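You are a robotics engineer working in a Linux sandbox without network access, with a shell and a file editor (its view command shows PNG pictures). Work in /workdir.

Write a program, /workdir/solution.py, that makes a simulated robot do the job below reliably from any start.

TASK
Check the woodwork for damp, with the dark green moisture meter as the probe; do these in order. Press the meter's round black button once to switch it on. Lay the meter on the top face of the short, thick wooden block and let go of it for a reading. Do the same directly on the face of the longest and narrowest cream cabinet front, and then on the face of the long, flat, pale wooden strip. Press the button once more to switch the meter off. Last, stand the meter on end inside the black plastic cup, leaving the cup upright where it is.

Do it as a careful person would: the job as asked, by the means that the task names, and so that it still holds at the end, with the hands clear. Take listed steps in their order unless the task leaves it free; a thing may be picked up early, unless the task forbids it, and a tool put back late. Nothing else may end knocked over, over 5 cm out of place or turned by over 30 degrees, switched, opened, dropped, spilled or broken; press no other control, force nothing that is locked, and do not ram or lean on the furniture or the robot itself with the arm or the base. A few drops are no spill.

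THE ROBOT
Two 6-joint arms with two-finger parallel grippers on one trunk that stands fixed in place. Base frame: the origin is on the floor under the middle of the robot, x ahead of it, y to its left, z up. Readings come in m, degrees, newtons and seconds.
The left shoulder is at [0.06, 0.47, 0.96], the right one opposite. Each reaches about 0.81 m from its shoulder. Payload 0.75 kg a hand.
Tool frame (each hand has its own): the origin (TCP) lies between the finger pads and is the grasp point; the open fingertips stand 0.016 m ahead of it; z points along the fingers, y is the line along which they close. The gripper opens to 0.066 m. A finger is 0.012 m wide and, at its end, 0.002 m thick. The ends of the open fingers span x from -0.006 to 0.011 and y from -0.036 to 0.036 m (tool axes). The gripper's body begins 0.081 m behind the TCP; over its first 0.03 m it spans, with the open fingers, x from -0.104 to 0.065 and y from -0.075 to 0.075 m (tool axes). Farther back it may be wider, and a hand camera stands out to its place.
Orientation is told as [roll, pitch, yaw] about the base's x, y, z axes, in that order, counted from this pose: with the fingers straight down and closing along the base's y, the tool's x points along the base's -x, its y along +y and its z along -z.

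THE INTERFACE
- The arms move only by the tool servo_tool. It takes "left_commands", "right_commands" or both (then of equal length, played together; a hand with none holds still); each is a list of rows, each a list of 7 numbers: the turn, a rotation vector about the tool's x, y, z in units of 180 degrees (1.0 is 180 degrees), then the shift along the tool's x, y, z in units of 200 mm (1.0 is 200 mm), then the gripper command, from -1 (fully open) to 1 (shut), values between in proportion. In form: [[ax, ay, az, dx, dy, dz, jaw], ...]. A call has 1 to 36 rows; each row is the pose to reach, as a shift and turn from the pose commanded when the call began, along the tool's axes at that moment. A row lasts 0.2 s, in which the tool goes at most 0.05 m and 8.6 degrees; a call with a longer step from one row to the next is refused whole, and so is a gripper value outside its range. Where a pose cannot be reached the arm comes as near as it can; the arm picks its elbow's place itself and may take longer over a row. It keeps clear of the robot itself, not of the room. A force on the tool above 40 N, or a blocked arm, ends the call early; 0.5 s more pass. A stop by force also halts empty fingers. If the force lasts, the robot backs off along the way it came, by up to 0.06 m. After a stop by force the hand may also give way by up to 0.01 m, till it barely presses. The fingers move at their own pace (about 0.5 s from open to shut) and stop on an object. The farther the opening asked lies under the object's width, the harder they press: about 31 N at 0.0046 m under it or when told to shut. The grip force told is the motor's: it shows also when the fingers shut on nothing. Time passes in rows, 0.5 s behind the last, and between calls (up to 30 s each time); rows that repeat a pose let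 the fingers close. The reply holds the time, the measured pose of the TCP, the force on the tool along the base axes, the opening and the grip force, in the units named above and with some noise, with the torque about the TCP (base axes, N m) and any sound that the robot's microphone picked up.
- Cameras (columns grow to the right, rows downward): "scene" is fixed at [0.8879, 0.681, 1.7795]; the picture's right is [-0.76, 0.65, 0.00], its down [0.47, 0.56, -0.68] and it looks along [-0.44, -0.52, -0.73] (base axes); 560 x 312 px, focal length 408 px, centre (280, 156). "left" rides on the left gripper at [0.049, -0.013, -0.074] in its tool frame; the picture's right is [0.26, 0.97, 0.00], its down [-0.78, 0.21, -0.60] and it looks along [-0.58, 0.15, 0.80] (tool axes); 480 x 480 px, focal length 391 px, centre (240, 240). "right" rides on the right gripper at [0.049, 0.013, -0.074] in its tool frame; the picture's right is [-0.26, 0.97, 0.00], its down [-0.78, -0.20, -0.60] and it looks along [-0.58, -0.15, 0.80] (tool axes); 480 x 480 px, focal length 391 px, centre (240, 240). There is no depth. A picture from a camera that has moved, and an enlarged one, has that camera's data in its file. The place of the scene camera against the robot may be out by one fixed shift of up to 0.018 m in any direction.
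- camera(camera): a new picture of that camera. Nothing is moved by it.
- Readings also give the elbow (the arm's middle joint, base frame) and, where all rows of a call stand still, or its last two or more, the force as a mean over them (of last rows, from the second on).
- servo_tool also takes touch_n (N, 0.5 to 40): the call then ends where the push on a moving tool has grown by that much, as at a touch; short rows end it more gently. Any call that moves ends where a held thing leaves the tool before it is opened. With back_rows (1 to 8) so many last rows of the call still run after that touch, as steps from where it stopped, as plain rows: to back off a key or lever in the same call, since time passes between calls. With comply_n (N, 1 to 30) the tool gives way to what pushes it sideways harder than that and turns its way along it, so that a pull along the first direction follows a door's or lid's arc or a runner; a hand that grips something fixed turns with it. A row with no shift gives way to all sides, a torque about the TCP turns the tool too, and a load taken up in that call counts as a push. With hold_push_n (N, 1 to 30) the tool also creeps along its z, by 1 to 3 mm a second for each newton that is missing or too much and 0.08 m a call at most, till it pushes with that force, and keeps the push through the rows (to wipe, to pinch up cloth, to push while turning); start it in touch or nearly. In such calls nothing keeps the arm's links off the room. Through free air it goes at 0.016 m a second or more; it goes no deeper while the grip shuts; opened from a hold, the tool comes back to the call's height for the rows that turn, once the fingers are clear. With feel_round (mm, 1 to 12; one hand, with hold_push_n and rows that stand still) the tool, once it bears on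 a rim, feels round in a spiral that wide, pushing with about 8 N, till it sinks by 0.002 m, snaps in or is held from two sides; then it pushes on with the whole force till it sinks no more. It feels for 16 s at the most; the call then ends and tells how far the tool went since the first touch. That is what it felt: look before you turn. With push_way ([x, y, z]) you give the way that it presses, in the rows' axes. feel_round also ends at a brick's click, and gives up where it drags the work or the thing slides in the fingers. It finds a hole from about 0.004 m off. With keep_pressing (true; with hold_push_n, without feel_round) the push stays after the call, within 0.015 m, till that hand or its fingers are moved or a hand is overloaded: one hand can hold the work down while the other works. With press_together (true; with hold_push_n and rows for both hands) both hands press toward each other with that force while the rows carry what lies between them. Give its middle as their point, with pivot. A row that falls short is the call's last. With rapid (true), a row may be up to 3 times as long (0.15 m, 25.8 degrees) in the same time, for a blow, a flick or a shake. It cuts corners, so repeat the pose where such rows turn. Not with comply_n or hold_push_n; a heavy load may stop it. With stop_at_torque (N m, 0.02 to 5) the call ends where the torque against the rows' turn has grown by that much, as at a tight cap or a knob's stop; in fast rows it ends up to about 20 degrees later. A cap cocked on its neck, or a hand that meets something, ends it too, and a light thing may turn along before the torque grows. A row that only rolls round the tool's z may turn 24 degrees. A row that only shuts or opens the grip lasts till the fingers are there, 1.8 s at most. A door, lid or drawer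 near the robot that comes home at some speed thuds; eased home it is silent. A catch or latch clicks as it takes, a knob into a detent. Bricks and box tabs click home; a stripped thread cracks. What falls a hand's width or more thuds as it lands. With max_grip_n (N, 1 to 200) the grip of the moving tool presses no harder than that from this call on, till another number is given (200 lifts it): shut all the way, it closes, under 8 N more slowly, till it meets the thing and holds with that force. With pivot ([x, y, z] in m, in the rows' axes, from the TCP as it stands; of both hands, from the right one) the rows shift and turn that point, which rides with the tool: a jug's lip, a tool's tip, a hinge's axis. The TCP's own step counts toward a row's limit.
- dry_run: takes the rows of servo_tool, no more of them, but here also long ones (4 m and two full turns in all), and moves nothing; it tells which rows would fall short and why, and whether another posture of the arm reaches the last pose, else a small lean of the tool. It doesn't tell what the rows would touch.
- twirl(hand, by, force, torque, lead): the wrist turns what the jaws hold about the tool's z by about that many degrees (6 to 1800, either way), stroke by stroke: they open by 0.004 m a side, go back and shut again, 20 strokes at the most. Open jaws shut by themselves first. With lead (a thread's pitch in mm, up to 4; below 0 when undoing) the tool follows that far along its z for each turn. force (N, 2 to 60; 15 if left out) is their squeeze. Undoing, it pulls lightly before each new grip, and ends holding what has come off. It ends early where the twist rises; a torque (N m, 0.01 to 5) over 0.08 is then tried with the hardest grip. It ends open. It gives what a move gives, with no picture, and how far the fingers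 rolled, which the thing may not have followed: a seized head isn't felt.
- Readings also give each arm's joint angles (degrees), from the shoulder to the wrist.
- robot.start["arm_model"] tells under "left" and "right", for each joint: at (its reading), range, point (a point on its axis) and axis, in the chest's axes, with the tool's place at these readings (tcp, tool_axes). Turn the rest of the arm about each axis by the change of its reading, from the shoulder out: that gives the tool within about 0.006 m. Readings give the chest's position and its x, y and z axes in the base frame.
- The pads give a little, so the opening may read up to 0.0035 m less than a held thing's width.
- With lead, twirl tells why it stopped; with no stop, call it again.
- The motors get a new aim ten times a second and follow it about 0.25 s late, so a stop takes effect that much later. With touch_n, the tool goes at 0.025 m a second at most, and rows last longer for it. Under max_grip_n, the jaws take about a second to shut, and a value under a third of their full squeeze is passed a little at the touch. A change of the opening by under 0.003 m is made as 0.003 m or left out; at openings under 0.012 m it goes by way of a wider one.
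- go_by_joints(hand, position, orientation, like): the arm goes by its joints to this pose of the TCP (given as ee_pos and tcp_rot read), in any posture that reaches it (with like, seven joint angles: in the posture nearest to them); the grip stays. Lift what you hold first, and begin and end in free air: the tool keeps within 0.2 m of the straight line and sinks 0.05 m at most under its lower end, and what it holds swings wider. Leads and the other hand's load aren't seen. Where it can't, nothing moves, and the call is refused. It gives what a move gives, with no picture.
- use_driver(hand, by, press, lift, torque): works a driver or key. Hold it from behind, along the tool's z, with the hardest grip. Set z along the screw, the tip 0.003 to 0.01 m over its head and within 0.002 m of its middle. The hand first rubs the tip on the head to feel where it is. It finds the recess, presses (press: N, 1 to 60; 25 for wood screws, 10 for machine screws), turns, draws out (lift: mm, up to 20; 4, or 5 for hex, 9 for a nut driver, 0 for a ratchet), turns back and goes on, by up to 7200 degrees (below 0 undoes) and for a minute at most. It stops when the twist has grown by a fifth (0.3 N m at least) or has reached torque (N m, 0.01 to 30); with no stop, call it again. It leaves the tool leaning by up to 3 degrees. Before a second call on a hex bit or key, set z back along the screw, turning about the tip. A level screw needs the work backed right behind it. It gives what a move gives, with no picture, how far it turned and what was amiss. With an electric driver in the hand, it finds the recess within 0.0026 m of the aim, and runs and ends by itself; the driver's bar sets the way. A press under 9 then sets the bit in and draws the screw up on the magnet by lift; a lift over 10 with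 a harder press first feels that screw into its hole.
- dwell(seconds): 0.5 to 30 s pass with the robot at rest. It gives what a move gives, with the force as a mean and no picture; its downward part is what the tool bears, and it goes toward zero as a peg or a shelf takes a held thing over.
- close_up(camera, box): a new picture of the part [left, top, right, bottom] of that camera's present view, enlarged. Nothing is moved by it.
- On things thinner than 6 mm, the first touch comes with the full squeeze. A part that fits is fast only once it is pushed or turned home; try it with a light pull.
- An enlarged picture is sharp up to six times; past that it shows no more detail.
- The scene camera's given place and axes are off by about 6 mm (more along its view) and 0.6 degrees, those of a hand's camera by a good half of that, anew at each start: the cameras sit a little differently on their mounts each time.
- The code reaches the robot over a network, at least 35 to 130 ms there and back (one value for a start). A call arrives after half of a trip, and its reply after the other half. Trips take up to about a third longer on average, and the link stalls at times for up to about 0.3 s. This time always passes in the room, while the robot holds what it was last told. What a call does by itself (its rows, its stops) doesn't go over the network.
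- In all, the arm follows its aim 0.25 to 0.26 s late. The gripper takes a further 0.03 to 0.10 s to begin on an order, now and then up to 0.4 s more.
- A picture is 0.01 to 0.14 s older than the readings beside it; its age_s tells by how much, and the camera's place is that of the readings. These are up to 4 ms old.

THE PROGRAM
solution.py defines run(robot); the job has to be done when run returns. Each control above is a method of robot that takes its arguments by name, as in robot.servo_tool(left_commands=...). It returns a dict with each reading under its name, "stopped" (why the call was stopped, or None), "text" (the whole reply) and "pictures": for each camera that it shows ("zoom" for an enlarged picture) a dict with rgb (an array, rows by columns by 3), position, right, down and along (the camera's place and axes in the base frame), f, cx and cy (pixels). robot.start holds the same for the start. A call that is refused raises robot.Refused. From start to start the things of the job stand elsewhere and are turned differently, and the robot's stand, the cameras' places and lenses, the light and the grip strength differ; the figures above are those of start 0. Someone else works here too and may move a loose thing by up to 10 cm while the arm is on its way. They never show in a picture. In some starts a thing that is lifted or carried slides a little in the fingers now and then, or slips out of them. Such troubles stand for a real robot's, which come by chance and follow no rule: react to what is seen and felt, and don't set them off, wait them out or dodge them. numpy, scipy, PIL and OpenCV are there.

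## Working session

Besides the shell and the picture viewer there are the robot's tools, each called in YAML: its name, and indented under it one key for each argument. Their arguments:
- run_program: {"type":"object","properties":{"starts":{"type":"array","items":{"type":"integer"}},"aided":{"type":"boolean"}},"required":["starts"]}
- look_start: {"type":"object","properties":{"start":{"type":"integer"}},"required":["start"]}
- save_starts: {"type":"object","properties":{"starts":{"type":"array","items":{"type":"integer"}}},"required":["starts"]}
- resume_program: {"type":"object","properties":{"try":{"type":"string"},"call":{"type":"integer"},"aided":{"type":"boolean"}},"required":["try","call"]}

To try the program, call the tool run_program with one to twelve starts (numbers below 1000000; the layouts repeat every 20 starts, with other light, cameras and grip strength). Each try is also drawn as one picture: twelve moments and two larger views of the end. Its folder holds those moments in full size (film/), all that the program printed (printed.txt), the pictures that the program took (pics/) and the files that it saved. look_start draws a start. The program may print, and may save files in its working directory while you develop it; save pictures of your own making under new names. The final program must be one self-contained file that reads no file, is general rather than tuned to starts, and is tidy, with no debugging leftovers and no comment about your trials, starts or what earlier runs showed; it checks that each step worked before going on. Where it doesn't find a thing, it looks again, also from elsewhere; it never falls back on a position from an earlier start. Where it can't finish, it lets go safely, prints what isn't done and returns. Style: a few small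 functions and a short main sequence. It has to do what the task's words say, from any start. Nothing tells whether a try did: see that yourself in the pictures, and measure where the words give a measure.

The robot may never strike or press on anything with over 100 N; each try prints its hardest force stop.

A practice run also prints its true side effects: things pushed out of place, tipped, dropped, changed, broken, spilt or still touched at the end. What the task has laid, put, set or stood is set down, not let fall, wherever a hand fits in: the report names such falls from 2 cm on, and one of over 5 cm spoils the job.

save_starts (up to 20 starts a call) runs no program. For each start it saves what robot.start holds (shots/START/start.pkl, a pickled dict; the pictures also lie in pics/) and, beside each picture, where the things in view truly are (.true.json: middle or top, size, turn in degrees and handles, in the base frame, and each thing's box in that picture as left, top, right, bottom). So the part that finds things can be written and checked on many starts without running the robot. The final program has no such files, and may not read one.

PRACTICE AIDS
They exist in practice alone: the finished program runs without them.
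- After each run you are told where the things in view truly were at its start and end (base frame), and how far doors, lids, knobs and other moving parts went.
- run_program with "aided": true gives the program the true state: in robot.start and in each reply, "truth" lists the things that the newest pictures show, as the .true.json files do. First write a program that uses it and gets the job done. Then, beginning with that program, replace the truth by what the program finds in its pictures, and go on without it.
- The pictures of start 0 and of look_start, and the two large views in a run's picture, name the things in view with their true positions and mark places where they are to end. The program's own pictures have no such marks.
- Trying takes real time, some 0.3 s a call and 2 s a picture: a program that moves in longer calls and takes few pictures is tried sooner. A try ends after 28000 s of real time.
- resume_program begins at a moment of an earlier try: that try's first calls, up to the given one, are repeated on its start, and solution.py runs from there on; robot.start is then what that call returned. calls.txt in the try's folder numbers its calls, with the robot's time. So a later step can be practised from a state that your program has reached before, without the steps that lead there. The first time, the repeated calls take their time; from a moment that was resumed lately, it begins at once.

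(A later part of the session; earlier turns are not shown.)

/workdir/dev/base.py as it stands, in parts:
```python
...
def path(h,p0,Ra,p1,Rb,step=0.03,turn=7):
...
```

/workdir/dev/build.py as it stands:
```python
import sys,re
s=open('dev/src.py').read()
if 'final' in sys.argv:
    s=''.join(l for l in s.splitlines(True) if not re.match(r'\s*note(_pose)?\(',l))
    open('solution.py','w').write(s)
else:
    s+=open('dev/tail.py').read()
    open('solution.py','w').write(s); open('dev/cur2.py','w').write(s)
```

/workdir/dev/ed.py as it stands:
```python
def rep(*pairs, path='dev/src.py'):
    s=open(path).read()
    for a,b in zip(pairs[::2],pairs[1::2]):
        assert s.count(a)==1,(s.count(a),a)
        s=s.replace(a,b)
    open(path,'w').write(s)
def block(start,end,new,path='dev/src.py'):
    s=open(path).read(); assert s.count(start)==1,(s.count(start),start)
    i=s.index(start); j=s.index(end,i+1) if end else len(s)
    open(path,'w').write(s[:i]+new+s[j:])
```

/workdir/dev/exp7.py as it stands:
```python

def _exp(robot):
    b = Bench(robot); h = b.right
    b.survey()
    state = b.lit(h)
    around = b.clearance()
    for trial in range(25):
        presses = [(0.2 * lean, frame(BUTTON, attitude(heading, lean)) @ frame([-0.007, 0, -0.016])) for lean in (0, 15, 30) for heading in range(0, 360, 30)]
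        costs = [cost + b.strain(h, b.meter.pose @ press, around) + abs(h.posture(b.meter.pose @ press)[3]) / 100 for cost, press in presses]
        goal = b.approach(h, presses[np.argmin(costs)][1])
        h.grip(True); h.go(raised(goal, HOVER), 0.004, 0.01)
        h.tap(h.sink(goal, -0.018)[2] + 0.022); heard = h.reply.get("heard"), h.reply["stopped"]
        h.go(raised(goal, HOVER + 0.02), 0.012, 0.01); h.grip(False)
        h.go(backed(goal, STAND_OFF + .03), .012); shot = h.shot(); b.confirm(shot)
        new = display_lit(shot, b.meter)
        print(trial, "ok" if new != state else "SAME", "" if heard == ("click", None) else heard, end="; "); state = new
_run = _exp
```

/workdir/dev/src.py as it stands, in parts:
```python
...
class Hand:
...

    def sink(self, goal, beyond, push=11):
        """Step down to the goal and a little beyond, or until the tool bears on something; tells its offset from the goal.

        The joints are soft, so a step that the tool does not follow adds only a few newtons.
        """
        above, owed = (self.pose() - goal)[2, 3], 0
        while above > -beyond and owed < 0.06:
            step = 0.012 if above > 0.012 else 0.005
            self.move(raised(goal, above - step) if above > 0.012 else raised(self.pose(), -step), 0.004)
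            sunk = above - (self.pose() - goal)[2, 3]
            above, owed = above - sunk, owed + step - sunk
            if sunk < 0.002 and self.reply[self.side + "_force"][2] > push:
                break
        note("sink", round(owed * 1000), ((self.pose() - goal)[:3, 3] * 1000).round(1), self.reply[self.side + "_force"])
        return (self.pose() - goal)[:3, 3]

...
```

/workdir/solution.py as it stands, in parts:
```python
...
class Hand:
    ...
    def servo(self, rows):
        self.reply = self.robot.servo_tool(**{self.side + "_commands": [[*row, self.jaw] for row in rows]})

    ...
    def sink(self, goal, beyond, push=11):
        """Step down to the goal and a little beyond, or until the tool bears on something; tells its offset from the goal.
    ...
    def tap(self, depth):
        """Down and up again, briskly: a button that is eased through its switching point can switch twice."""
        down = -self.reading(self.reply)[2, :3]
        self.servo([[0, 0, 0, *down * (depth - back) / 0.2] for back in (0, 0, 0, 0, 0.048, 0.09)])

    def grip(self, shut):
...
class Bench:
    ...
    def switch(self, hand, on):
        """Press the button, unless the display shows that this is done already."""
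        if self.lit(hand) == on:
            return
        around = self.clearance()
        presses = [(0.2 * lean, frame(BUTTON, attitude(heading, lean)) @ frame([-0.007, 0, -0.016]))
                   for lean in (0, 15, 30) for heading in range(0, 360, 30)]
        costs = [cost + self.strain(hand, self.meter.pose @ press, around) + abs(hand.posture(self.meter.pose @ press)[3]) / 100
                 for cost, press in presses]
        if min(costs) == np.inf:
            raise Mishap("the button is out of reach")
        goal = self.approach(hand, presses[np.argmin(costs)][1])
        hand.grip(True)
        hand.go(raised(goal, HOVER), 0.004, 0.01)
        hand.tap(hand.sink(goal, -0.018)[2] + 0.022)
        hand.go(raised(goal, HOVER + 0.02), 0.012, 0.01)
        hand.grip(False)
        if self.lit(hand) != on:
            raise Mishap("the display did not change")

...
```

run_program:
  starts: [55,59,75]
  aided: true

```text
start 55: the program ran to its end; ended at 581 s after 373 calls; force stops 12, the hardest at 40 N; side effects: none; picture: runs/016_start55/film.png
truly, at the start (base frame, m): moisture meter button middle [0.4, -0.265, 0.889], slid to -0.0 (shut 0.0, open 0.004); moisture meter middle [0.413, -0.258, 0.871], turned -63.0 degrees; glued corner block middle [0.703, -0.21, 0.877], turned -174.0 degrees; narrow cabinet front middle [0.405, 0.228, 0.848], turned 88.0 degrees; maple stile middle [0.418, 0.08, 0.859], turned 89.0 degrees; black plastic cup middle [0.555, -0.129, 0.887], turned 90.0 degrees; right hinge arm middle [0.316, -0.289, 0.89], turned to -0.0 degrees (shut 0.0, open 80.0); short cabinet front middle [0.471, 0.142, 0.829], turned 89.0 degrees
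truly, at the end (base frame, m): moisture meter button middle [0.397, -0.269, 0.889], slid to -0.0 (shut 0.0, open 0.004); moisture meter middle [0.411, -0.264, 0.871], turned -68.0 degrees; glued corner block middle [0.703, -0.21, 0.877], turned -174.0 degrees; narrow cabinet front middle [0.405, 0.228, 0.848], turned 88.0 degrees; maple stile middle [0.418, 0.08, 0.859], turned 89.0 degrees; black plastic cup middle [0.555, -0.129, 0.887], turned 90.0 degrees; right hinge arm middle [0.316, -0.289, 0.89], turned to -0.0 degrees (shut 0.0, open 80.0); hinged cabinet front middle [0.553, -0.485, 0.85], turned 91.0 degrees; left hinge arm middle [0.32, -0.67, 0.89], turned to -0.0 degrees (shut 0.0, open 80.0)
truly, parts that move: moisture meter button slides from 0 (shut) to 4 (open) mm: -0 at the start, -0 to 3.9 on the way, -0 at the end; right hinge arm turns from 0 (shut) to 80 (open) degrees: -0 at the start, -0 to -0 on the way, -0 at the end; left hinge arm turns from 0 (shut) to 80 (open) degrees: -0 at the start, -0 to -0 on the way, -0 at the end
0 ok ; 1 ok ('click', 'stopped in row 3 (right hand): the force on the tool passed its limit at 40 N (the readings are from after the stop); the commanded pose is now the measured one'); 2 ok ('click', 'stopped in row 3 (right hand): the force on the tool passed its limit at 40 N (the readings are from after the stop); the commanded pose is now the measured one'); 3 SAME ('click', 'stopped in row 3 (right hand): the force on the tool passed its limit at 40 N (the readings are from after the stop); the commanded pose is now the measured one'); 4 ok ('click', 'stopped in row 3 (right hand): the force on the tool passed its limit at 40 N (the readings are from after the stop); the commanded pose is now the measured one');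 5 ok ; 6 ok ; 7 ok ; 8 ok ('click', 'stopped in row 3 (right hand): the force on the tool passed its limit at 40 N (the readings are from after the stop); the commanded pose is now the measured one'); 9 ok ('click', 'stopped in row 3 (right hand): the force on the tool passed its limit at 40 N (the readings are from after the stop); the commanded pose is now the measured one'); 10 ok ('click', 'stopped in row 4 (right hand): the force on the tool passed its limit at 40 N (the readings are from after the stop); the commanded pose is now the measured one'); 11 ok ('click', 'stopped in row 3 (right hand): the force on the tool passed its limit at 40 N (the readings are from after the stop); the commanded pose is now the measured one'); 12 ok ; 13 SAME ('click', 'stopped in row 3 (right hand): the force on the tool passed its limit at 40 N (the readings are from after the stop); the commanded pose is now the measured one'); 14 ok ; 15 ok ('click', 'stopped in row 3 (right hand): the force on the tool passed its limit at 40 N (the readings are from after the stop); the commanded pose is now the measured one'); 16 ok ('click', 'stopped in row 3 (right hand): the force on the tool passed its limit at 40 N (the readings are from after the stop); the commanded pose is now the measured one'); 17 ok ; 18 ok ; 19 ok ; 20 ok ; 21 ok ('click', 'stopped in row 3 (right hand): the force on the tool passed its limit at 40 N (the readings are from after the stop); the commanded pose is now the measured one'); 22 ok ; 23 ok ; 24 ok ;

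start 59: the program ran to its end; ended at 562 s after 375 calls; force stops 4, the hardest at 40 N; side effects: none; picture: runs/016_start59/film.png
truly, at the start (base frame, m): moisture meter button middle [0.522, -0.256, 0.889], slid to -0.0 (shut 0.0, open 0.004); moisture meter middle [0.536, -0.256, 0.871], turned -90.0 degrees; glued corner block middle [0.754, -0.274, 0.877], turned -171.0 degrees; narrow cabinet front middle [0.405, 0.228, 0.848], turned 88.0 degrees; maple stile middle [0.418, 0.081, 0.859], turned 89.0 degrees; black plastic cup middle [0.555, -0.128, 0.887], turned 90.0 degrees; right hinge arm middle [0.317, -0.289, 0.89], turned to -0.0 degrees (shut 0.0, open 80.0)
truly, at the end (base frame, m): moisture meter button middle [0.509, -0.261, 0.889], slid to -0.0 (shut 0.0, open 0.004); moisture meter middle [0.524, -0.261, 0.871], turned -90.0 degrees; glued corner block middle [0.754, -0.274, 0.877], turned -171.0 degrees; narrow cabinet front middle [0.405, 0.228, 0.848], turned 88.0 degrees; maple stile middle [0.418, 0.081, 0.859], turned 89.0 degrees; black plastic cup middle [0.555, -0.128, 0.887], turned 90.0 degrees; right hinge arm middle [0.317, -0.289, 0.89], turned to -0.0 degrees (shut 0.0, open 80.0); hinged cabinet front middle [0.553, -0.485, 0.85], turned 91.0 degrees; kitchen plan middle [0.724, -0.002, 0.83], its own corners [[0.873, -0.241, 0.82], [1.005, 0.006, 0.82], [0.576, 0.237, 0.847], [0.449, -0.009, 0.859]], 100% lying open; short cabinet front middle [0.471, 0.142, 0.829], turned 89.0 degrees
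truly, parts that move: moisture meter button slides from 0 (shut) to 4 (open) mm: -0 at the start, -0 to 4 on the way, -0 at the end; right hinge arm turns from 0 (shut) to 80 (open) degrees: -0 at the start, -0 to -0 on the way, -0 at the end; left hinge arm turns from 0 (shut) to 80 (open) degrees: -0 at the start, -0 to -0 on the way, -0 at the end
0 ok ; 1 ok ; 2 ok ('click', 'stopped in row 3 (right hand): the force on the tool passed its limit at 40 N (the readings are from after the stop); the commanded pose is now the measured one'); 3 ok ; 4 ok ; 5 ok ; 6 ok ; 7 ok ; 8 ok ('click', 'stopped in row 3 (right hand): the force on the tool passed its limit at 40 N (the readings are from after the stop); the commanded pose is now the measured one'); 9 ok ('click', 'stopped in row 3 (right hand): the force on the tool passed its limit at 40 N (the readings are from after the stop); the commanded pose is now the measured one'); 10 ok ; 11 ok ('click', 'stopped in row 3 (right hand): the force on the tool passed its limit at 40 N (the readings are from after the stop); the commanded pose is now the measured one'); 12 ok ; 13 ok ; 14 ok ; 15 ok ; 16 ok ; 17 ok ; 18 ok ; 19 ok ; 20 ok ; 21 ok ; 22 ok ; 23 ok ; 24 ok ;

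start 75: the program ran to its end; ended at 571 s after 376 calls; force stops 10, the hardest at 40 N; side effects: none; picture: runs/016_start75/film.png
truly, at the start (base frame, m): moisture meter button middle [0.4, -0.265, 0.889], slid to -0.0 (shut 0.0, open 0.004); moisture meter middle [0.413, -0.258, 0.871], turned -63.0 degrees; glued corner block middle [0.703, -0.21, 0.877], turned -174.0 degrees; narrow cabinet front middle [0.405, 0.228, 0.848], turned 88.0 degrees; maple stile middle [0.418, 0.08, 0.859], turned 89.0 degrees; black plastic cup middle [0.555, -0.129, 0.887], turned 90.0 degrees; right hinge arm middle [0.316, -0.289, 0.89], turned to -0.0 degrees (shut 0.0, open 80.0); short cabinet front middle [0.471, 0.142, 0.829], turned 89.0 degrees
truly, at the end (base frame, m): moisture meter button middle [0.399, -0.275, 0.889], slid to -0.0 (shut 0.0, open 0.004); moisture meter middle [0.412, -0.269, 0.871], turned -65.0 degrees; glued corner block middle [0.703, -0.21, 0.877], turned -174.0 degrees; narrow cabinet front middle [0.405, 0.228, 0.848], turned 88.0 degrees; maple stile middle [0.418, 0.08, 0.859], turned 89.0 degrees; black plastic cup middle [0.555, -0.129, 0.887], turned 90.0 degrees; right hinge arm middle [0.316, -0.289, 0.89], turned to -0.0 degrees (shut 0.0, open 80.0); hinged cabinet front middle [0.553, -0.485, 0.85], turned 91.0 degrees; left hinge arm middle [0.32, -0.67, 0.89], turned to -0.0 degrees (shut 0.0, open 80.0)
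truly, parts that move: moisture meter button slides from 0 (shut) to 4 (open) mm: -0 at the start, -0 to 3.8 on the way, -0 at the end; right hinge arm turns from 0 (shut) to 80 (open) degrees: -0 at the start, -0 to -0 on the way, -0 at the end; left hinge arm turns from 0 (shut) to 80 (open) degrees: -0 at the start, -0 to -0 on the way, -0 at the end
0 SAME ('click', 'stopped in row 3 (right hand): the force on the tool passed its limit at 40 N (the readings are from after the stop); the commanded pose is now the measured one'); 1 ok ('click', 'stopped in row 3 (right hand): the force on the tool passed its limit at 40 N (the readings are from after the stop); the commanded pose is now the measured one'); 2 ok ; 3 ok ('click', 'stopped in row 3 (right hand): the force on the tool passed its limit at 40 N (the readings are from after the stop); the commanded pose is now the measured one'); 4 ok ('click', 'stopped in row 3 (right hand): the force on the tool passed its limit at 40 N (the readings are from after the stop); the commanded pose is now the measured one'); 5 ok ; 6 SAME ('click', 'stopped in row 3 (right hand): the force on the tool passed its limit at 40 N (the readings are from after the stop); the commanded pose is now the measured one'); 7 ok ; 8 ok ; 9 ok ; 10 ok ; 11 ok ; 12 ok ('click', 'stopped in row 3 (right hand): the force on the tool passed its limit at 40 N (the readings are from after the stop); the commanded pose is now the measured one'); 13 ok ; 14 ok ('click', 'stopped in row 3 (right hand): the force on the tool passed its limit at 40 N (the readings are from after the stop); the commanded pose is now the measured one'); 15 ok ; 16 ok ('click', 'stopped in row 3 (right hand): the force on the tool passed its limit at 40 N (the readings are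 from after the stop); the commanded pose is now the measured one'); 17 ok ; 18 ok ; 19 ok ('click', 'stopped in row 3 (right hand): the force on the tool passed its limit at 40 N (the readings are from after the stop); the commanded pose is now the measured one'); 20 ok ; 21 ok ; 22 SAME ('click', 'stopped in row 3 (right hand): the force on the tool passed its limit at 40 N (the readings are from after the stop); the commanded pose is now the measured one'); 23 ok ; 24 ok ;
```

```bash
cd /workdir; python3 - <<'E'
import sys; sys.path.insert(0,'dev')
from ed import *
rep('''        self.servo([[0, 0, 0, *down * (depth - back) / 0.2] for back in (0, 0, 0, 0, 0.048, 0.09)])
''','''        depths = [*np.arange(0.01, depth, 0.01), depth, depth, depth - 0.048, depth - 0.09]
        self.servo([[0, 0, 0, *down * row / 0.2] for row in depths])
''','hand.sink(goal, -0.018)[2] + 0.022','hand.sink(goal, -0.018)[2] + 0.018')
E
python3 dev/build.py
sed -i 's/+ 0.022); heard = h.reply.get("heard"), h.reply\["stopped"\]/+ 0.018); heard = h.reply.get("heard"), h.reply["stopped"] and "STOP"/' dev/exp7.py
cat dev/exp7.py >> solution.py; tail -12 solution.py
```

```text
    around = b.clearance()
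    for trial in range(25):
        presses = [(0.2 * lean, frame(BUTTON, attitude(heading, lean)) @ frame([-0.007, 0, -0.016])) for lean in (0, 15, 30) for heading in range(0, 360, 30)]
        costs = [cost + b.strain(h, b.meter.pose @ press, around) + abs(h.posture(b.meter.pose @ press)[3]) / 100 for cost, press in presses]
        goal = b.approach(h, presses[np.argmin(costs)][1])
        h.grip(True); h.go(raised(goal, HOVER), 0.004, 0.01)
        h.tap(h.sink(goal, -0.018)[2] + 0.018); heard = h.reply.get("heard"), h.reply["stopped"] and "STOP"
        h.go(raised(goal, HOVER + 0.02), 0.012, 0.01); h.grip(False)
        h.go(backed(goal, STAND_OFF + .03), .012); shot = h.shot(); b.confirm(shot)
        new = display_lit(shot, b.meter)
        print(trial, "ok" if new != state else "SAME", "" if heard == ("click", None) else heard, end="; "); state = new
_run = _exp
```

run_program:
  starts: [55,59,75,42]
  aided: true

```text
start 55: the program ran to its end; ended at 558 s after 359 calls; force stops 1, the hardest at 40 N; side effects: none; picture: runs/017_start55/film.png
truly, at the start (base frame, m): moisture meter button middle [0.4, -0.265, 0.889], slid to -0.0 (shut 0.0, open 0.004); moisture meter middle [0.413, -0.258, 0.871], turned -63.0 degrees; glued corner block middle [0.703, -0.21, 0.877], turned -174.0 degrees; narrow cabinet front middle [0.405, 0.228, 0.848], turned 88.0 degrees; maple stile middle [0.418, 0.08, 0.859], turned 89.0 degrees; black plastic cup middle [0.555, -0.129, 0.887], turned 90.0 degrees; right hinge arm middle [0.316, -0.289, 0.89], turned to -0.0 degrees (shut 0.0, open 80.0); short cabinet front middle [0.471, 0.142, 0.829], turned 89.0 degrees
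truly, at the end (base frame, m): moisture meter button middle [0.399, -0.276, 0.889], slid to -0.0 (shut 0.0, open 0.004); moisture meter middle [0.412, -0.271, 0.871], turned -69.0 degrees; glued corner block middle [0.703, -0.21, 0.877], turned -174.0 degrees; narrow cabinet front middle [0.405, 0.228, 0.848], turned 88.0 degrees; maple stile middle [0.418, 0.08, 0.859], turned 89.0 degrees; black plastic cup middle [0.555, -0.129, 0.887], turned 90.0 degrees; right hinge arm middle [0.316, -0.289, 0.89], turned to -0.0 degrees (shut 0.0, open 80.0); hinged cabinet front middle [0.553, -0.485, 0.85], turned 91.0 degrees; left hinge arm middle [0.32, -0.67, 0.89], turned to -0.0 degrees (shut 0.0, open 80.0)
truly, parts that move: moisture meter button slides from 0 (shut) to 4 (open) mm: -0 at the start, -0 to 3.7 on the way, -0 at the end; right hinge arm turns from 0 (shut) to 80 (open) degrees: -0 at the start, -0 to -0 on the way, -0 at the end; left hinge arm turns from 0 (shut) to 80 (open) degrees: -0 at the start, -0 to -0 on the way, -0 at the end
0 ok ; 1 ok ; 2 ok ; 3 ok ; 4 ok ; 5 ok ; 6 ok ; 7 ok ; 8 ok ; 9 ok ; 10 ok ; 11 ok ; 12 ok ; 13 ok ; 14 ok ; 15 ok ('click', 'STOP'); 16 ok ; 17 ok ; 18 ok ; 19 ok ; 20 ok ; 21 ok ; 22 ok ; 23 ok ; 24 ok ;

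start 59: the program ran to its end; ended at 570 s after 373 calls; force stops 0; side effects: none; picture: runs/017_start59/film.png
truly, at the start (base frame, m): moisture meter button middle [0.522, -0.256, 0.889], slid to -0.0 (shut 0.0, open 0.004); moisture meter middle [0.536, -0.256, 0.871], turned -90.0 degrees; glued corner block middle [0.754, -0.274, 0.877], turned -171.0 degrees; narrow cabinet front middle [0.405, 0.228, 0.848], turned 88.0 degrees; maple stile middle [0.418, 0.081, 0.859], turned 89.0 degrees; black plastic cup middle [0.555, -0.128, 0.887], turned 90.0 degrees; right hinge arm middle [0.317, -0.289, 0.89], turned to -0.0 degrees (shut 0.0, open 80.0)
truly, at the end (base frame, m): moisture meter button middle [0.517, -0.259, 0.889], slid to -0.0 (shut 0.0, open 0.004); moisture meter middle [0.532, -0.258, 0.871], turned -89.0 degrees; glued corner block middle [0.754, -0.274, 0.877], turned -171.0 degrees; narrow cabinet front middle [0.405, 0.228, 0.848], turned 88.0 degrees; maple stile middle [0.418, 0.081, 0.859], turned 89.0 degrees; black plastic cup middle [0.555, -0.128, 0.887], turned 90.0 degrees; right hinge arm middle [0.317, -0.289, 0.89], turned to -0.0 degrees (shut 0.0, open 80.0); hinged cabinet front middle [0.553, -0.485, 0.85], turned 91.0 degrees; kitchen plan middle [0.724, -0.002, 0.83], its own corners [[0.873, -0.241, 0.82], [1.005, 0.006, 0.82], [0.576, 0.237, 0.847], [0.449, -0.009, 0.859]], 100% lying open; short cabinet front middle [0.471, 0.142, 0.829], turned 89.0 degrees
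truly, parts that move: moisture meter button slides from 0 (shut) to 4 (open) mm: -0 at the start, -0 to -0 on the way, -0 at the end; right hinge arm turns from 0 (shut) to 80 (open) degrees: -0 at the start, -0 to -0 on the way, -0 at the end; left hinge arm turns from 0 (shut) to 80 (open) degrees: -0 at the start, -0 to -0 on the way, -0 at the end
0 ok ; 1 ok ; 2 ok ; 3 ok ; 4 ok ; 5 ok ; 6 ok ; 7 ok ; 8 ok ; 9 ok ; 10 ok ; 11 ok ; 12 ok ; 13 ok ; 14 ok ; 15 ok ; 16 ok ; 17 ok ; 18 ok ; 19 ok ; 20 ok ; 21 ok ; 22 ok ; 23 ok ; 24 ok ;

start 75: the program ran to its end; ended at 569 s after 371 calls; force stops 2, the hardest at 40 N; side effects: none; picture: runs/017_start75/film.png
truly, at the start (base frame, m): moisture meter button middle [0.4, -0.265, 0.889], slid to -0.0 (shut 0.0, open 0.004); moisture meter middle [0.413, -0.258, 0.871], turned -63.0 degrees; glued corner block middle [0.703, -0.21, 0.877], turned -174.0 degrees; narrow cabinet front middle [0.405, 0.228, 0.848], turned 88.0 degrees; maple stile middle [0.418, 0.08, 0.859], turned 89.0 degrees; black plastic cup middle [0.555, -0.129, 0.887], turned 90.0 degrees; right hinge arm middle [0.316, -0.289, 0.89], turned to -0.0 degrees (shut 0.0, open 80.0); short cabinet front middle [0.471, 0.142, 0.829], turned 89.0 degrees
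truly, at the end (base frame, m): moisture meter button middle [0.398, -0.275, 0.889], slid to -0.0 (shut 0.0, open 0.004); moisture meter middle [0.412, -0.27, 0.871], turned -68.0 degrees; glued corner block middle [0.703, -0.21, 0.877], turned -174.0 degrees; narrow cabinet front middle [0.405, 0.228, 0.848], turned 88.0 degrees; maple stile middle [0.418, 0.08, 0.859], turned 89.0 degrees; black plastic cup middle [0.555, -0.129, 0.887], turned 90.0 degrees; right hinge arm middle [0.316, -0.289, 0.89], turned to -0.0 degrees (shut 0.0, open 80.0); hinged cabinet front middle [0.553, -0.485, 0.85], turned 91.0 degrees; left hinge arm middle [0.32, -0.67, 0.89], turned to -0.0 degrees (shut 0.0, open 80.0)
truly, parts that move: moisture meter button slides from 0 (shut) to 4 (open) mm: -0 at the start, -0 to 4 on the way, -0 at the end; right hinge arm turns from 0 (shut) to 80 (open) degrees: -0 at the start, -0 to -0 on the way, -0 at the end; left hinge arm turns from 0 (shut) to 80 (open) degrees: -0 at the start, -0 to -0 on the way, -0 at the end
0 ok ; 1 ok ; 2 ok ; 3 ok ; 4 ok ; 5 ok ; 6 ok ; 7 ok ; 8 ok ; 9 ok ; 10 ok ; 11 ok ('click', 'STOP'); 12 ok ; 13 ok ; 14 ok ; 15 ok ; 16 ok ; 17 ok ; 18 ok ('click', 'STOP'); 19 ok ; 20 ok ; 21 ok ; 22 ok ; 23 ok ; 24 ok ;

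start 42: the program ran to its end; ended at 560 s after 364 calls; force stops 0; side effects: none; picture: runs/017_start42/film.png
truly, at the start (base frame, m): moisture meter button middle [0.598, -0.352, 0.889], slid to -0.0 (shut 0.0, open 0.004); moisture meter middle [0.584, -0.352, 0.871], turned 89.0 degrees; glued corner block middle [0.731, -0.353, 0.877], turned -73.0 degrees; narrow cabinet front middle [0.405, 0.128, 0.848], turned 88.0 degrees; maple stile middle [0.418, -0.02, 0.859], turned 89.0 degrees; black plastic cup middle [0.555, -0.229, 0.887], turned 90.0 degrees; right hinge arm middle [0.316, -0.389, 0.89], turned to -0.0 degrees (shut 0.0, open 80.0)
truly, at the end (base frame, m): moisture meter button middle [0.595, -0.358, 0.889], slid to -0.0 (shut 0.0, open 0.004); moisture meter middle [0.581, -0.358, 0.871], turned 89.0 degrees; glued corner block middle [0.731, -0.353, 0.877], turned -73.0 degrees; narrow cabinet front middle [0.405, 0.128, 0.848], turned 88.0 degrees; maple stile middle [0.418, -0.02, 0.859], turned 89.0 degrees; black plastic cup middle [0.555, -0.229, 0.887], turned 90.0 degrees; hinged cabinet front middle [0.553, -0.585, 0.85], turned 91.0 degrees; right hinge arm middle [0.316, -0.389, 0.89], turned to -0.0 degrees (shut 0.0, open 80.0); kitchen plan middle [0.724, -0.102, 0.83], its own corners [[0.872, -0.341, 0.82], [1.005, -0.095, 0.82], [0.576, 0.137, 0.847], [0.449, -0.109, 0.859]], 100% lying open
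truly, parts that move: moisture meter button slides from 0 (shut) to 4 (open) mm: -0 at the start, -0 to -0 on the way, -0 at the end; right hinge arm turns from 0 (shut) to 80 (open) degrees: -0 at the start, -0 to -0 on the way, -0 at the end; left hinge arm turns from 0 (shut) to 80 (open) degrees: -0 at the start, -0 to -0 on the way, -0 at the end
solution.py:318: RuntimeWarning: invalid value encountered in scalar divide
  note("display", round(dark / light, 2))
0 SAME ; 1 SAME ; 2 SAME ; 3 SAME ; 4 SAME ; 5 SAME ; 6 SAME ; 7 SAME ; 8 SAME ; 9 SAME ; 10 SAME ; 11 SAME ; 12 SAME ; 13 SAME ; 14 SAME ; 15 SAME ; 16 SAME ; 17 SAME ; 18 SAME ; 19 SAME ; 20 SAME ; 21 SAME ; 22 SAME ; 23 SAME ; 24 ok ;
```

```bash
cd /workdir; python3 - <<'E'
import sys; sys.path.insert(0,'dev')
from ed import *
rep('np.arange(0.01, depth, 0.01)','np.arange(0.008, depth, 0.008)',
'def sink(self, goal, beyond, push=11):','def sink(self, goal, beyond):','[2] > push:','[2] > 11:')
E
python3 dev/build.py
```

```text
(no output)
```

run_program:
  starts: [67,71,73,74,77,78,79,66,68,76,65,61]
  aided: true

```text
start 67: the program ran to its end; ended at 499 s after 298 calls; force stops 0; side effects: none; picture: runs/018_start67/film.png
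truly, at the start (base frame, m): moisture meter button middle [0.465, -0.211, 0.889], slid to -0.0 (shut 0.0, open 0.004); moisture meter middle [0.466, -0.225, 0.871], turned -176.0 degrees; glued corner block middle [0.646, -0.255, 0.877], turned 87.0 degrees; narrow cabinet front middle [0.405, 0.228, 0.848], turned 88.0 degrees; maple stile middle [0.418, 0.08, 0.859], turned 89.0 degrees; black plastic cup middle [0.555, -0.129, 0.887], turned 90.0 degrees; right hinge arm middle [0.316, -0.289, 0.89], turned to -0.0 degrees (shut 0.0, open 80.0); short cabinet front middle [0.471, 0.142, 0.829], turned 89.0 degrees
truly, at the end (base frame, m): moisture meter button middle [0.542, -0.123, 0.889], slid to -0.0 (shut 0.0, open 0.004); moisture meter middle [0.559, -0.129, 0.903], turned -110.0 degrees; glued corner block middle [0.646, -0.253, 0.877], turned 87.0 degrees; narrow cabinet front middle [0.405, 0.228, 0.848], turned 88.0 degrees; maple stile middle [0.418, 0.081, 0.859], turned 89.0 degrees; black plastic cup middle [0.558, -0.129, 0.887], turned 92.0 degrees; right hinge arm middle [0.316, -0.289, 0.89], turned to -0.0 degrees (shut 0.0, open 80.0); left hinge arm middle [0.32, -0.67, 0.89], turned to -0.0 degrees (shut 0.0, open 80.0); plain cabinet front middle [0.526, -0.505, 0.829], turned 89.0 degrees; hinged cabinet front middle [0.553, -0.485, 0.85], turned 91.0 degrees
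truly, parts that move: moisture meter button slides from 0 (shut) to 4 (open) mm: -0 at the start, -0 to -0 on the way, -0 at the end; right hinge arm turns from 0 (shut) to 80 (open) degrees: -0 at the start, -0 to -0 on the way, -0 at the end; left hinge arm turns from 0 (shut) to 80 (open) degrees: -0 at the start, -0 to -0 on the way, -0 at the end
[79 166s] MISHAP the meter slipped from the fingers

start 71: the program ran to its end; ended at 474 s after 282 calls; force stops 0; side effects: none; picture: runs/018_start71/film.png
truly, at the start (base frame, m): moisture meter button middle [0.523, -0.384, 0.889], slid to -0.0 (shut 0.0, open 0.004); moisture meter middle [0.513, -0.395, 0.871], turned 137.0 degrees; glued corner block middle [0.683, -0.363, 0.877], turned 167.0 degrees; narrow cabinet front middle [0.405, 0.078, 0.848], turned 88.0 degrees; maple stile middle [0.418, -0.07, 0.859], turned 89.0 degrees; black plastic cup middle [0.555, -0.279, 0.887], turned 90.0 degrees; right hinge arm middle [0.316, -0.439, 0.89], turned to -0.0 degrees (shut 0.0, open 80.0); hinged cabinet front middle [0.553, -0.635, 0.85], turned 91.0 degrees
truly, at the end (base frame, m): moisture meter button middle [0.543, -0.266, 0.889], slid to -0.0 (shut 0.0, open 0.004); moisture meter middle [0.554, -0.28, 0.903], turned -140.0 degrees; glued corner block middle [0.683, -0.363, 0.877], turned 167.0 degrees; narrow cabinet front middle [0.405, 0.078, 0.848], turned 88.0 degrees; maple stile middle [0.42, -0.069, 0.859], turned 89.0 degrees; black plastic cup middle [0.554, -0.279, 0.887], turned 90.0 degrees; right hinge arm middle [0.316, -0.439, 0.89], turned to -0.0 degrees (shut 0.0, open 80.0); left hinge arm middle [0.32, -0.82, 0.89], turned to -0.0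 degrees (shut 0.0, open 80.0)
truly, parts that move: moisture meter button slides from 0 (shut) to 4 (open) mm: -0 at the start, -0 to -0 on the way, -0 at the end; right hinge arm turns from 0 (shut) to 80 (open) degrees: -0 at the start, -0 to -0 on the way, -0 at the end; left hinge arm turns from 0 (shut) to 80 (open) degrees: -0 at the start, -0 to -0 on the way, -0 at the end

start 73: the program ran to its end; ended at 463 s after 265 calls; force stops 0; side effects: none; picture: runs/018_start73/film.png
truly, at the start (base frame, m): moisture meter button middle [0.417, -0.354, 0.889], slid to -0.0 (shut 0.0, open 0.004); moisture meter middle [0.41, -0.342, 0.871], turned 30.0 degrees; glued corner block middle [0.725, -0.338, 0.877], turned -35.0 degrees; narrow cabinet front middle [0.405, 0.128, 0.848], turned 88.0 degrees; maple stile middle [0.418, -0.02, 0.859], turned 89.0 degrees; black plastic cup middle [0.555, -0.229, 0.887], turned 90.0 degrees; right hinge arm middle [0.316, -0.389, 0.89], turned to -0.0 degrees (shut 0.0, open 80.0)
truly, at the end (base frame, m): moisture meter button middle [0.541, -0.217, 0.889], slid to -0.0 (shut 0.0, open 0.004); moisture meter middle [0.555, -0.229, 0.903], turned -129.0 degrees; glued corner block middle [0.725, -0.338, 0.877], turned -35.0 degrees; narrow cabinet front middle [0.405, 0.128, 0.848], turned 88.0 degrees; maple stile middle [0.418, -0.02, 0.859], turned 89.0 degrees; black plastic cup middle [0.555, -0.228, 0.887], turned 91.0 degrees; right hinge arm middle [0.316, -0.389, 0.89], turned to -0.0 degrees (shut 0.0, open 80.0); left hinge arm middle [0.32, -0.77, 0.89], turned to -0.0 degrees (shut 0.0, open 80.0); hinged cabinet front middle [0.553, -0.585, 0.85], turned 91.0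 degrees; plain cabinet front middle [0.526, -0.605, 0.829], turned 89.0 degrees
truly, parts that move: moisture meter button slides from 0 (shut) to 4 (open) mm: -0 at the start, -0 to -0 on the way, -0 at the end; right hinge arm turns from 0 (shut) to 80 (open) degrees: -0 at the start, -0 to -0 on the way, -0 at the end; left hinge arm turns from 0 (shut) to 80 (open) degrees: -0 at the start, -0 to -0 on the way, -0 at the end

start 74: the program ran to its end; ended at 452 s after 266 calls; force stops 0; side effects: none; picture: runs/018_start74/film.png
truly, at the start (base frame, m): moisture meter button middle [0.419, -0.344, 0.889], slid to -0.0 (shut 0.0, open 0.004); moisture meter middle [0.411, -0.332, 0.871], turned 34.0 degrees; glued corner block middle [0.654, -0.351, 0.877], turned -153.0 degrees; narrow cabinet front middle [0.405, 0.128, 0.848], turned 88.0 degrees; maple stile middle [0.418, -0.02, 0.859], turned 89.0 degrees; black plastic cup middle [0.555, -0.229, 0.887], turned 90.0 degrees; right hinge arm middle [0.316, -0.389, 0.89], turned to -0.0 degrees (shut 0.0, open 80.0)
truly, at the end (base frame, m): moisture meter button middle [0.545, -0.216, 0.889], slid to -0.0 (shut 0.0, open 0.004); moisture meter middle [0.559, -0.227, 0.903], turned -129.0 degrees; glued corner block middle [0.654, -0.35, 0.877], turned -153.0 degrees; narrow cabinet front middle [0.405, 0.128, 0.848], turned 88.0 degrees; maple stile middle [0.418, -0.02, 0.859], turned 89.0 degrees; black plastic cup middle [0.558, -0.227, 0.887], turned 90.0 degrees; right hinge arm middle [0.316, -0.389, 0.89], turned to -0.0 degrees (shut 0.0, open 80.0); left hinge arm middle [0.32, -0.77, 0.89], turned to -0.0 degrees (shut 0.0, open 80.0); hinged cabinet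 front middle [0.553, -0.585, 0.85], turned 91.0 degrees; plain cabinet front middle [0.526, -0.605, 0.829], turned 89.0 degrees
truly, parts that move: moisture meter button slides from 0 (shut) to 4 (open) mm: -0 at the start, -0 to -0 on the way, -0 at the end; right hinge arm turns from 0 (shut) to 80 (open) degrees: -0 at the start, -0 to -0 on the way, -0 at the end; left hinge arm turns from 0 (shut) to 80 (open) degrees: -0 at the start, -0 to -0 on the way, -0 at the end

start 77: the program ran to its end; ended at 529 s after 314 calls; force stops 0; side effects: none; picture: runs/018_start77/film.png
truly, at the start (base frame, m): moisture meter button middle [0.528, -0.28, 0.889], slid to -0.0 (shut 0.0, open 0.004); moisture meter middle [0.514, -0.277, 0.871], turned 78.0 degrees; glued corner block middle [0.704, -0.324, 0.877], turned -171.0 degrees; narrow cabinet front middle [0.455, 0.178, 0.848], turned 88.0 degrees; maple stile middle [0.468, 0.03, 0.859], turned 89.0 degrees; black plastic cup middle [0.605, -0.179, 0.887], turned 90.0 degrees; right hinge arm middle [0.366, -0.339, 0.89], turned to -0.0 degrees (shut 0.0, open 80.0); short cabinet front middle [0.521, 0.092, 0.829], turned 89.0 degrees
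truly, at the end (base frame, m): moisture meter button middle [0.593, -0.175, 0.889], slid to -0.0 (shut 0.0, open 0.004); moisture meter middle [0.611, -0.178, 0.903], turned -99.0 degrees; glued corner block middle [0.704, -0.324, 0.877], turned -171.0 degrees; narrow cabinet front middle [0.455, 0.178, 0.848], turned 88.0 degrees; maple stile middle [0.467, 0.03, 0.859], turned 89.0 degrees; black plastic cup middle [0.61, -0.178, 0.887], turned 90.0 degrees; right hinge arm middle [0.366, -0.339, 0.89], turned to -0.0 degrees (shut 0.0, open 80.0); left hinge arm middle [0.37, -0.72, 0.89], turned to -0.0 degrees (shut 0.0, open 80.0)
truly, parts that move: moisture meter button slides from 0 (shut) to 4 (open) mm: -0 at the start, -0 to -0 on the way, -0 at the end; right hinge arm turns from 0 (shut) to 80 (open) degrees: -0 at the start, -0 to -0 on the way, -0 at the end; left hinge arm turns from 0 (shut) to 80 (open) degrees: -0 at the start, -0 to -0 on the way, -0 at the end
[219 384s] MISHAP the display did not change
[260 447s] MISHAP the meter slipped from the fingers

start 78: the program ran to its end; ended at 446 s after 269 calls; force stops 0; side effects: none; picture: runs/018_start78/film.png
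truly, at the start (base frame, m): moisture meter button middle [0.428, -0.293, 0.889], slid to -0.0 (shut 0.0, open 0.004); moisture meter middle [0.416, -0.285, 0.871], turned 58.0 degrees; glued corner block middle [0.623, -0.299, 0.877], turned 165.0 degrees; narrow cabinet front middle [0.405, 0.178, 0.848], turned 88.0 degrees; maple stile middle [0.418, 0.03, 0.859], turned 89.0 degrees; black plastic cup middle [0.555, -0.179, 0.887], turned 90.0 degrees; right hinge arm middle [0.316, -0.339, 0.89], turned to -0.0 degrees (shut 0.0, open 80.0)
truly, at the end (base frame, m): moisture meter button middle [0.549, -0.196, 0.917], slid to -0.0 (shut 0.0, open 0.004); moisture meter middle [0.555, -0.179, 0.903], turned 160.0 degrees; glued corner block middle [0.622, -0.301, 0.877], turned 165.0 degrees; narrow cabinet front middle [0.405, 0.178, 0.848], turned 88.0 degrees; maple stile middle [0.418, 0.03, 0.859], turned 89.0 degrees; black plastic cup middle [0.555, -0.179, 0.887], turned 90.0 degrees; right hinge arm middle [0.316, -0.339, 0.89], turned to -0.0 degrees (shut 0.0, open 80.0); left hinge arm middle [0.32, -0.72, 0.89], turned to -0.0 degrees (shut 0.0, open 80.0); plain cabinet front middle [0.526, -0.555, 0.829], turned 89.0 degrees; hinged cabinet front middle [0.553, -0.535, 0.85], turned 91.0 degrees
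truly, parts that move: moisture meter button slides from 0 (shut) to 4 (open) mm: -0 at the start, -0 to -0 on the way, -0 at the end; right hinge arm turns from 0 (shut) to 80 (open) degrees: -0 at the start, -0 to -0 on the way, -0 at the end; left hinge arm turns from 0 (shut) to 80 (open) degrees: -0 at the start, -0 to -0 on the way, -0 at the end

start 79: the program ran to its end; ended at 473 s after 280 calls; force stops 0; side effects: none; picture: runs/018_start79/film.png
truly, at the start (base frame, m): moisture meter button middle [0.522, -0.256, 0.889], slid to -0.0 (shut 0.0, open 0.004); moisture meter middle [0.536, -0.256, 0.871], turned -90.0 degrees; glued corner block middle [0.754, -0.274, 0.877], turned -171.0 degrees; narrow cabinet front middle [0.405, 0.228, 0.848], turned 88.0 degrees; maple stile middle [0.418, 0.08, 0.859], turned 89.0 degrees; black plastic cup middle [0.555, -0.129, 0.887], turned 90.0 degrees; right hinge arm middle [0.316, -0.289, 0.89], turned to -0.0 degrees (shut 0.0, open 80.0); short cabinet front middle [0.471, 0.142, 0.829], turned 89.0 degrees
truly, at the end (base frame, m): moisture meter button middle [0.535, -0.132, 0.917], slid to -0.0 (shut 0.0, open 0.004); moisture meter middle [0.553, -0.132, 0.903], turned 90.0 degrees; glued corner block middle [0.753, -0.275, 0.877], turned -170.0 degrees; narrow cabinet front middle [0.405, 0.228, 0.848], turned 88.0 degrees; maple stile middle [0.418, 0.081, 0.859], turned 89.0 degrees; black plastic cup middle [0.553, -0.132, 0.887], turned 91.0 degrees; right hinge arm middle [0.316, -0.289, 0.89], turned to -0.0 degrees (shut 0.0, open 80.0); left hinge arm middle [0.32, -0.67, 0.89], turned to -0.0 degrees (shut 0.0, open 80.0); plain cabinet front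 middle [0.526, -0.505, 0.829], turned 89.0 degrees; hinged cabinet front middle [0.553, -0.485, 0.85], turned 91.0 degrees
truly, parts that move: moisture meter button slides from 0 (shut) to 4 (open) mm: -0 at the start, -0 to -0 on the way, -0 at the end; right hinge arm turns from 0 (shut) to 80 (open) degrees: -0 at the start, -0 to -0 on the way, -0 at the end; left hinge arm turns from 0 (shut) to 80 (open) degrees: -0 at the start, -0 to -0 on the way, -0 at the end

start 66: the program ran to its end; ended at 474 s after 279 calls; force stops 0; side effects: none; picture: runs/018_start66/film.png
truly, at the start (base frame, m): moisture meter button middle [0.394, -0.344, 0.889], slid to -0.0 (shut 0.0, open 0.004); moisture meter middle [0.404, -0.354, 0.871], turned -136.0 degrees; glued corner block middle [0.723, -0.318, 0.877], turned 152.0 degrees; narrow cabinet front middle [0.405, 0.128, 0.848], turned 88.0 degrees; maple stile middle [0.418, -0.02, 0.859], turned 89.0 degrees; black plastic cup middle [0.555, -0.229, 0.887], turned 90.0 degrees; right hinge arm middle [0.316, -0.389, 0.89], turned to -0.0 degrees (shut 0.0, open 80.0)
truly, at the end (base frame, m): moisture meter button middle [0.539, -0.227, 0.889], slid to -0.0 (shut 0.0, open 0.004); moisture meter middle [0.557, -0.23, 0.903], turned -99.0 degrees; glued corner block middle [0.723, -0.318, 0.877], turned 152.0 degrees; narrow cabinet front middle [0.405, 0.128, 0.848], turned 88.0 degrees; maple stile middle [0.418, -0.019, 0.859], turned 89.0 degrees; black plastic cup middle [0.557, -0.23, 0.887], turned 91.0 degrees; right hinge arm middle [0.316, -0.389, 0.89], turned to -0.0 degrees (shut 0.0, open 80.0); left hinge arm middle [0.32, -0.77, 0.89], turned to -0.0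 degrees (shut 0.0, open 80.0); hinged cabinet front middle [0.553, -0.585, 0.85], turned 91.0 degrees; plain cabinet front middle [0.526, -0.605, 0.829], turned 89.0 degrees
truly, parts that move: moisture meter button slides from 0 (shut) to 4 (open) mm: -0 at the start, -0 to -0 on the way, -0 at the end; right hinge arm turns from 0 (shut) to 80 (open) degrees: -0 at the start, -0 to -0 on the way, -0 at the end; left hinge arm turns from 0 (shut) to 80 (open) degrees: -0 at the start, -0 to -0 on the way, -0 at the end

start 68: the program ran to its end; ended at 468 s after 268 calls; force stops 0; side effects: none; picture: runs/018_start68/film.png
truly, at the start (base frame, m): moisture meter button middle [0.399, -0.315, 0.89], slid to -0.0 (shut 0.0, open 0.004); moisture meter middle [0.39, -0.327, 0.873], turned 142.0 degrees; glued corner block middle [0.646, -0.375, 0.877], turned 161.0 degrees; narrow cabinet front middle [0.405, 0.128, 0.848], turned 88.0 degrees; maple stile middle [0.418, -0.019, 0.859], turned 89.0 degrees; black plastic cup middle [0.555, -0.228, 0.887], turned 90.0 degrees; right hinge arm middle [0.317, -0.389, 0.89], turned to -0.0 degrees (shut 0.0, open 80.0); hinged cabinet front middle [0.553, -0.585, 0.85], turned 91.0 degrees
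truly, at the end (base frame, m): moisture meter button middle [0.546, -0.244, 0.917], slid to -0.0 (shut 0.0, open 0.004); moisture meter middle [0.556, -0.229, 0.903], turned 148.0 degrees; glued corner block middle [0.646, -0.375, 0.877], turned 161.0 degrees; narrow cabinet front middle [0.405, 0.128, 0.848], turned 88.0 degrees; maple stile middle [0.418, -0.019, 0.859], turned 89.0 degrees; black plastic cup middle [0.556, -0.229, 0.887], turned 89.0 degrees; right hinge arm middle [0.317, -0.389, 0.89], turned to -0.0 degrees (shut 0.0, open 80.0); left hinge arm middle [0.321, -0.77, 0.89], turned to -0.0 degrees (shut 0.0, open 80.0); hinged cabinet front middle [0.553, -0.585, 0.85], turned 91.0 degrees; plain cabinet front middle [0.526, -0.605, 0.829], turned 89.0 degrees
truly, parts that move: moisture meter button slides from 0 (shut) to 4 (open) mm: -0 at the start, -0 to -0 on the way, -0 at the end; right hinge arm turns from 0 (shut) to 80 (open) degrees: -0 at the start, -0 to -0 on the way, -0 at the end; left hinge arm turns from 0 (shut) to 80 (open) degrees: -0 at the start, -0 to -0 on the way, -0 at the end

start 76: the program ran to its end; ended at 449 s after 273 calls; force stops 0; side effects: none; picture: runs/018_start76/film.png
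truly, at the start (base frame, m): moisture meter button middle [0.423, -0.358, 0.889], slid to -0.0 (shut 0.0, open 0.004); moisture meter middle [0.424, -0.344, 0.871], turned -5.0 degrees; glued corner block middle [0.734, -0.324, 0.877], turned -134.0 degrees; narrow cabinet front middle [0.405, 0.128, 0.848], turned 88.0 degrees; maple stile middle [0.418, -0.02, 0.859], turned 89.0 degrees; black plastic cup middle [0.555, -0.229, 0.887], turned 90.0 degrees; right hinge arm middle [0.316, -0.389, 0.89], turned to -0.0 degrees (shut 0.0, open 80.0); hinged cabinet front middle [0.553, -0.585, 0.85], turned 91.0 degrees
truly, at the end (base frame, m): moisture meter button middle [0.544, -0.218, 0.889], slid to -0.0 (shut 0.0, open 0.004); moisture meter middle [0.558, -0.229, 0.903], turned -129.0 degrees; glued corner block middle [0.734, -0.324, 0.877], turned -134.0 degrees; narrow cabinet front middle [0.405, 0.128, 0.848], turned 88.0 degrees; maple stile middle [0.418, -0.02, 0.859], turned 89.0 degrees; black plastic cup middle [0.558, -0.229, 0.887], turned 91.0 degrees; right hinge arm middle [0.316, -0.389, 0.89], turned to -0.0 degrees (shut 0.0, open 80.0); left hinge arm middle [0.32, -0.77, 0.89], turned to -0.0 degrees (shut 0.0, open 80.0); hinged cabinet front middle [0.553, -0.585, 0.85], turned 91.0 degrees; plain cabinet front middle [0.526, -0.605, 0.829], turned 89.0 degrees
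truly, parts that move: moisture meter button slides from 0 (shut) to 4 (open) mm: -0 at the start, -0 to -0 on the way, -0 at the end; right hinge arm turns from 0 (shut) to 80 (open) degrees: -0 at the start, -0 to -0 on the way, -0 at the end; left hinge arm turns from 0 (shut) to 80 (open) degrees: -0 at the start, -0 to -0 on the way, -0 at the end

start 65: the program ran to its end; ended at 487 s after 279 calls; force stops 2, the hardest at 40 N; side effects: none; picture: runs/018_start65/film.png
truly, at the start (base frame, m): moisture meter button middle [0.443, -0.235, 0.889], slid to -0.0 (shut 0.0, open 0.004); moisture meter middle [0.456, -0.229, 0.871], turned -65.0 degrees; glued corner block middle [0.663, -0.247, 0.877], turned 124.0 degrees; narrow cabinet front middle [0.455, 0.228, 0.848], turned 88.0 degrees; maple stile middle [0.468, 0.08, 0.859], turned 89.0 degrees; black plastic cup middle [0.605, -0.129, 0.887], turned 90.0 degrees; right hinge arm middle [0.366, -0.289, 0.89], turned to -0.0 degrees (shut 0.0, open 80.0); short cabinet front middle [0.521, 0.142, 0.829], turned 89.0 degrees
truly, at the end (base frame, m): moisture meter button middle [0.59, -0.129, 0.917], slid to -0.0 (shut 0.0, open 0.004); moisture meter middle [0.608, -0.129, 0.903], turned 90.0 degrees; glued corner block middle [0.663, -0.247, 0.877], turned 124.0 degrees; narrow cabinet front middle [0.455, 0.228, 0.848], turned 88.0 degrees; maple stile middle [0.468, 0.08, 0.859], turned 89.0 degrees; black plastic cup middle [0.607, -0.129, 0.887], turned 91.0 degrees; right hinge arm middle [0.366, -0.289, 0.89], turned to -0.0 degrees (shut 0.0, open 80.0); left hinge arm middle [0.37, -0.67, 0.89], turned to -0.0 degrees (shut 0.0, open 80.0)
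truly, parts that move: moisture meter button slides from 0 (shut) to 4 (open) mm: -0 at the start, -0 to -0 on the way, -0 at the end; right hinge arm turns from 0 (shut) to 80 (open) degrees: -0 at the start, -0 to -0 on the way, -0 at the end; left hinge arm turns from 0 (shut) to 80 (open) degrees: -0 at the start, -0 to -0 on the way, -0 at the end

start 61: the program ran to its end; ended at 470 s after 280 calls; force stops 0; side effects: none; picture: runs/018_start61/film.png
truly, at the start (base frame, m): moisture meter button middle [0.409, -0.375, 0.889], slid to -0.0 (shut 0.0, open 0.004); moisture meter middle [0.423, -0.377, 0.871], turned -97.0 degrees; glued corner block middle [0.681, -0.377, 0.877], turned -21.0 degrees; narrow cabinet front middle [0.405, 0.078, 0.848], turned 88.0 degrees; maple stile middle [0.418, -0.069, 0.859], turned 89.0 degrees; black plastic cup middle [0.555, -0.278, 0.887], turned 90.0 degrees; right hinge arm middle [0.317, -0.439, 0.89], turned to -0.0 degrees (shut 0.0, open 80.0)
truly, at the end (base frame, m): moisture meter button middle [0.546, -0.294, 0.917], slid to -0.0 (shut 0.0, open 0.004); moisture meter middle [0.555, -0.279, 0.903], turned 149.0 degrees; glued corner block middle [0.681, -0.377, 0.877], turned -21.0 degrees; narrow cabinet front middle [0.405, 0.078, 0.848], turned 88.0 degrees; maple stile middle [0.418, -0.069, 0.859], turned 89.0 degrees; black plastic cup middle [0.555, -0.279, 0.887], turned 90.0 degrees; right hinge arm middle [0.317, -0.439, 0.89], turned to -0.0 degrees (shut 0.0, open 80.0); left hinge arm middle [0.321, -0.82, 0.89], turned to -0.0 degrees (shut 0.0, open 80.0)
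truly, parts that move: moisture meter button slides from 0 (shut) to 4 (open) mm: -0 at the start, -0 to -0 on the way, -0 at the end; right hinge arm turns from 0 (shut) to 80 (open) degrees: -0 at the start, -0 to -0 on the way, -0 at the end; left hinge arm turns from 0 (shut) to 80 (open) degrees: -0 at the start, -0 to -0 on the way, -0 at the end
```

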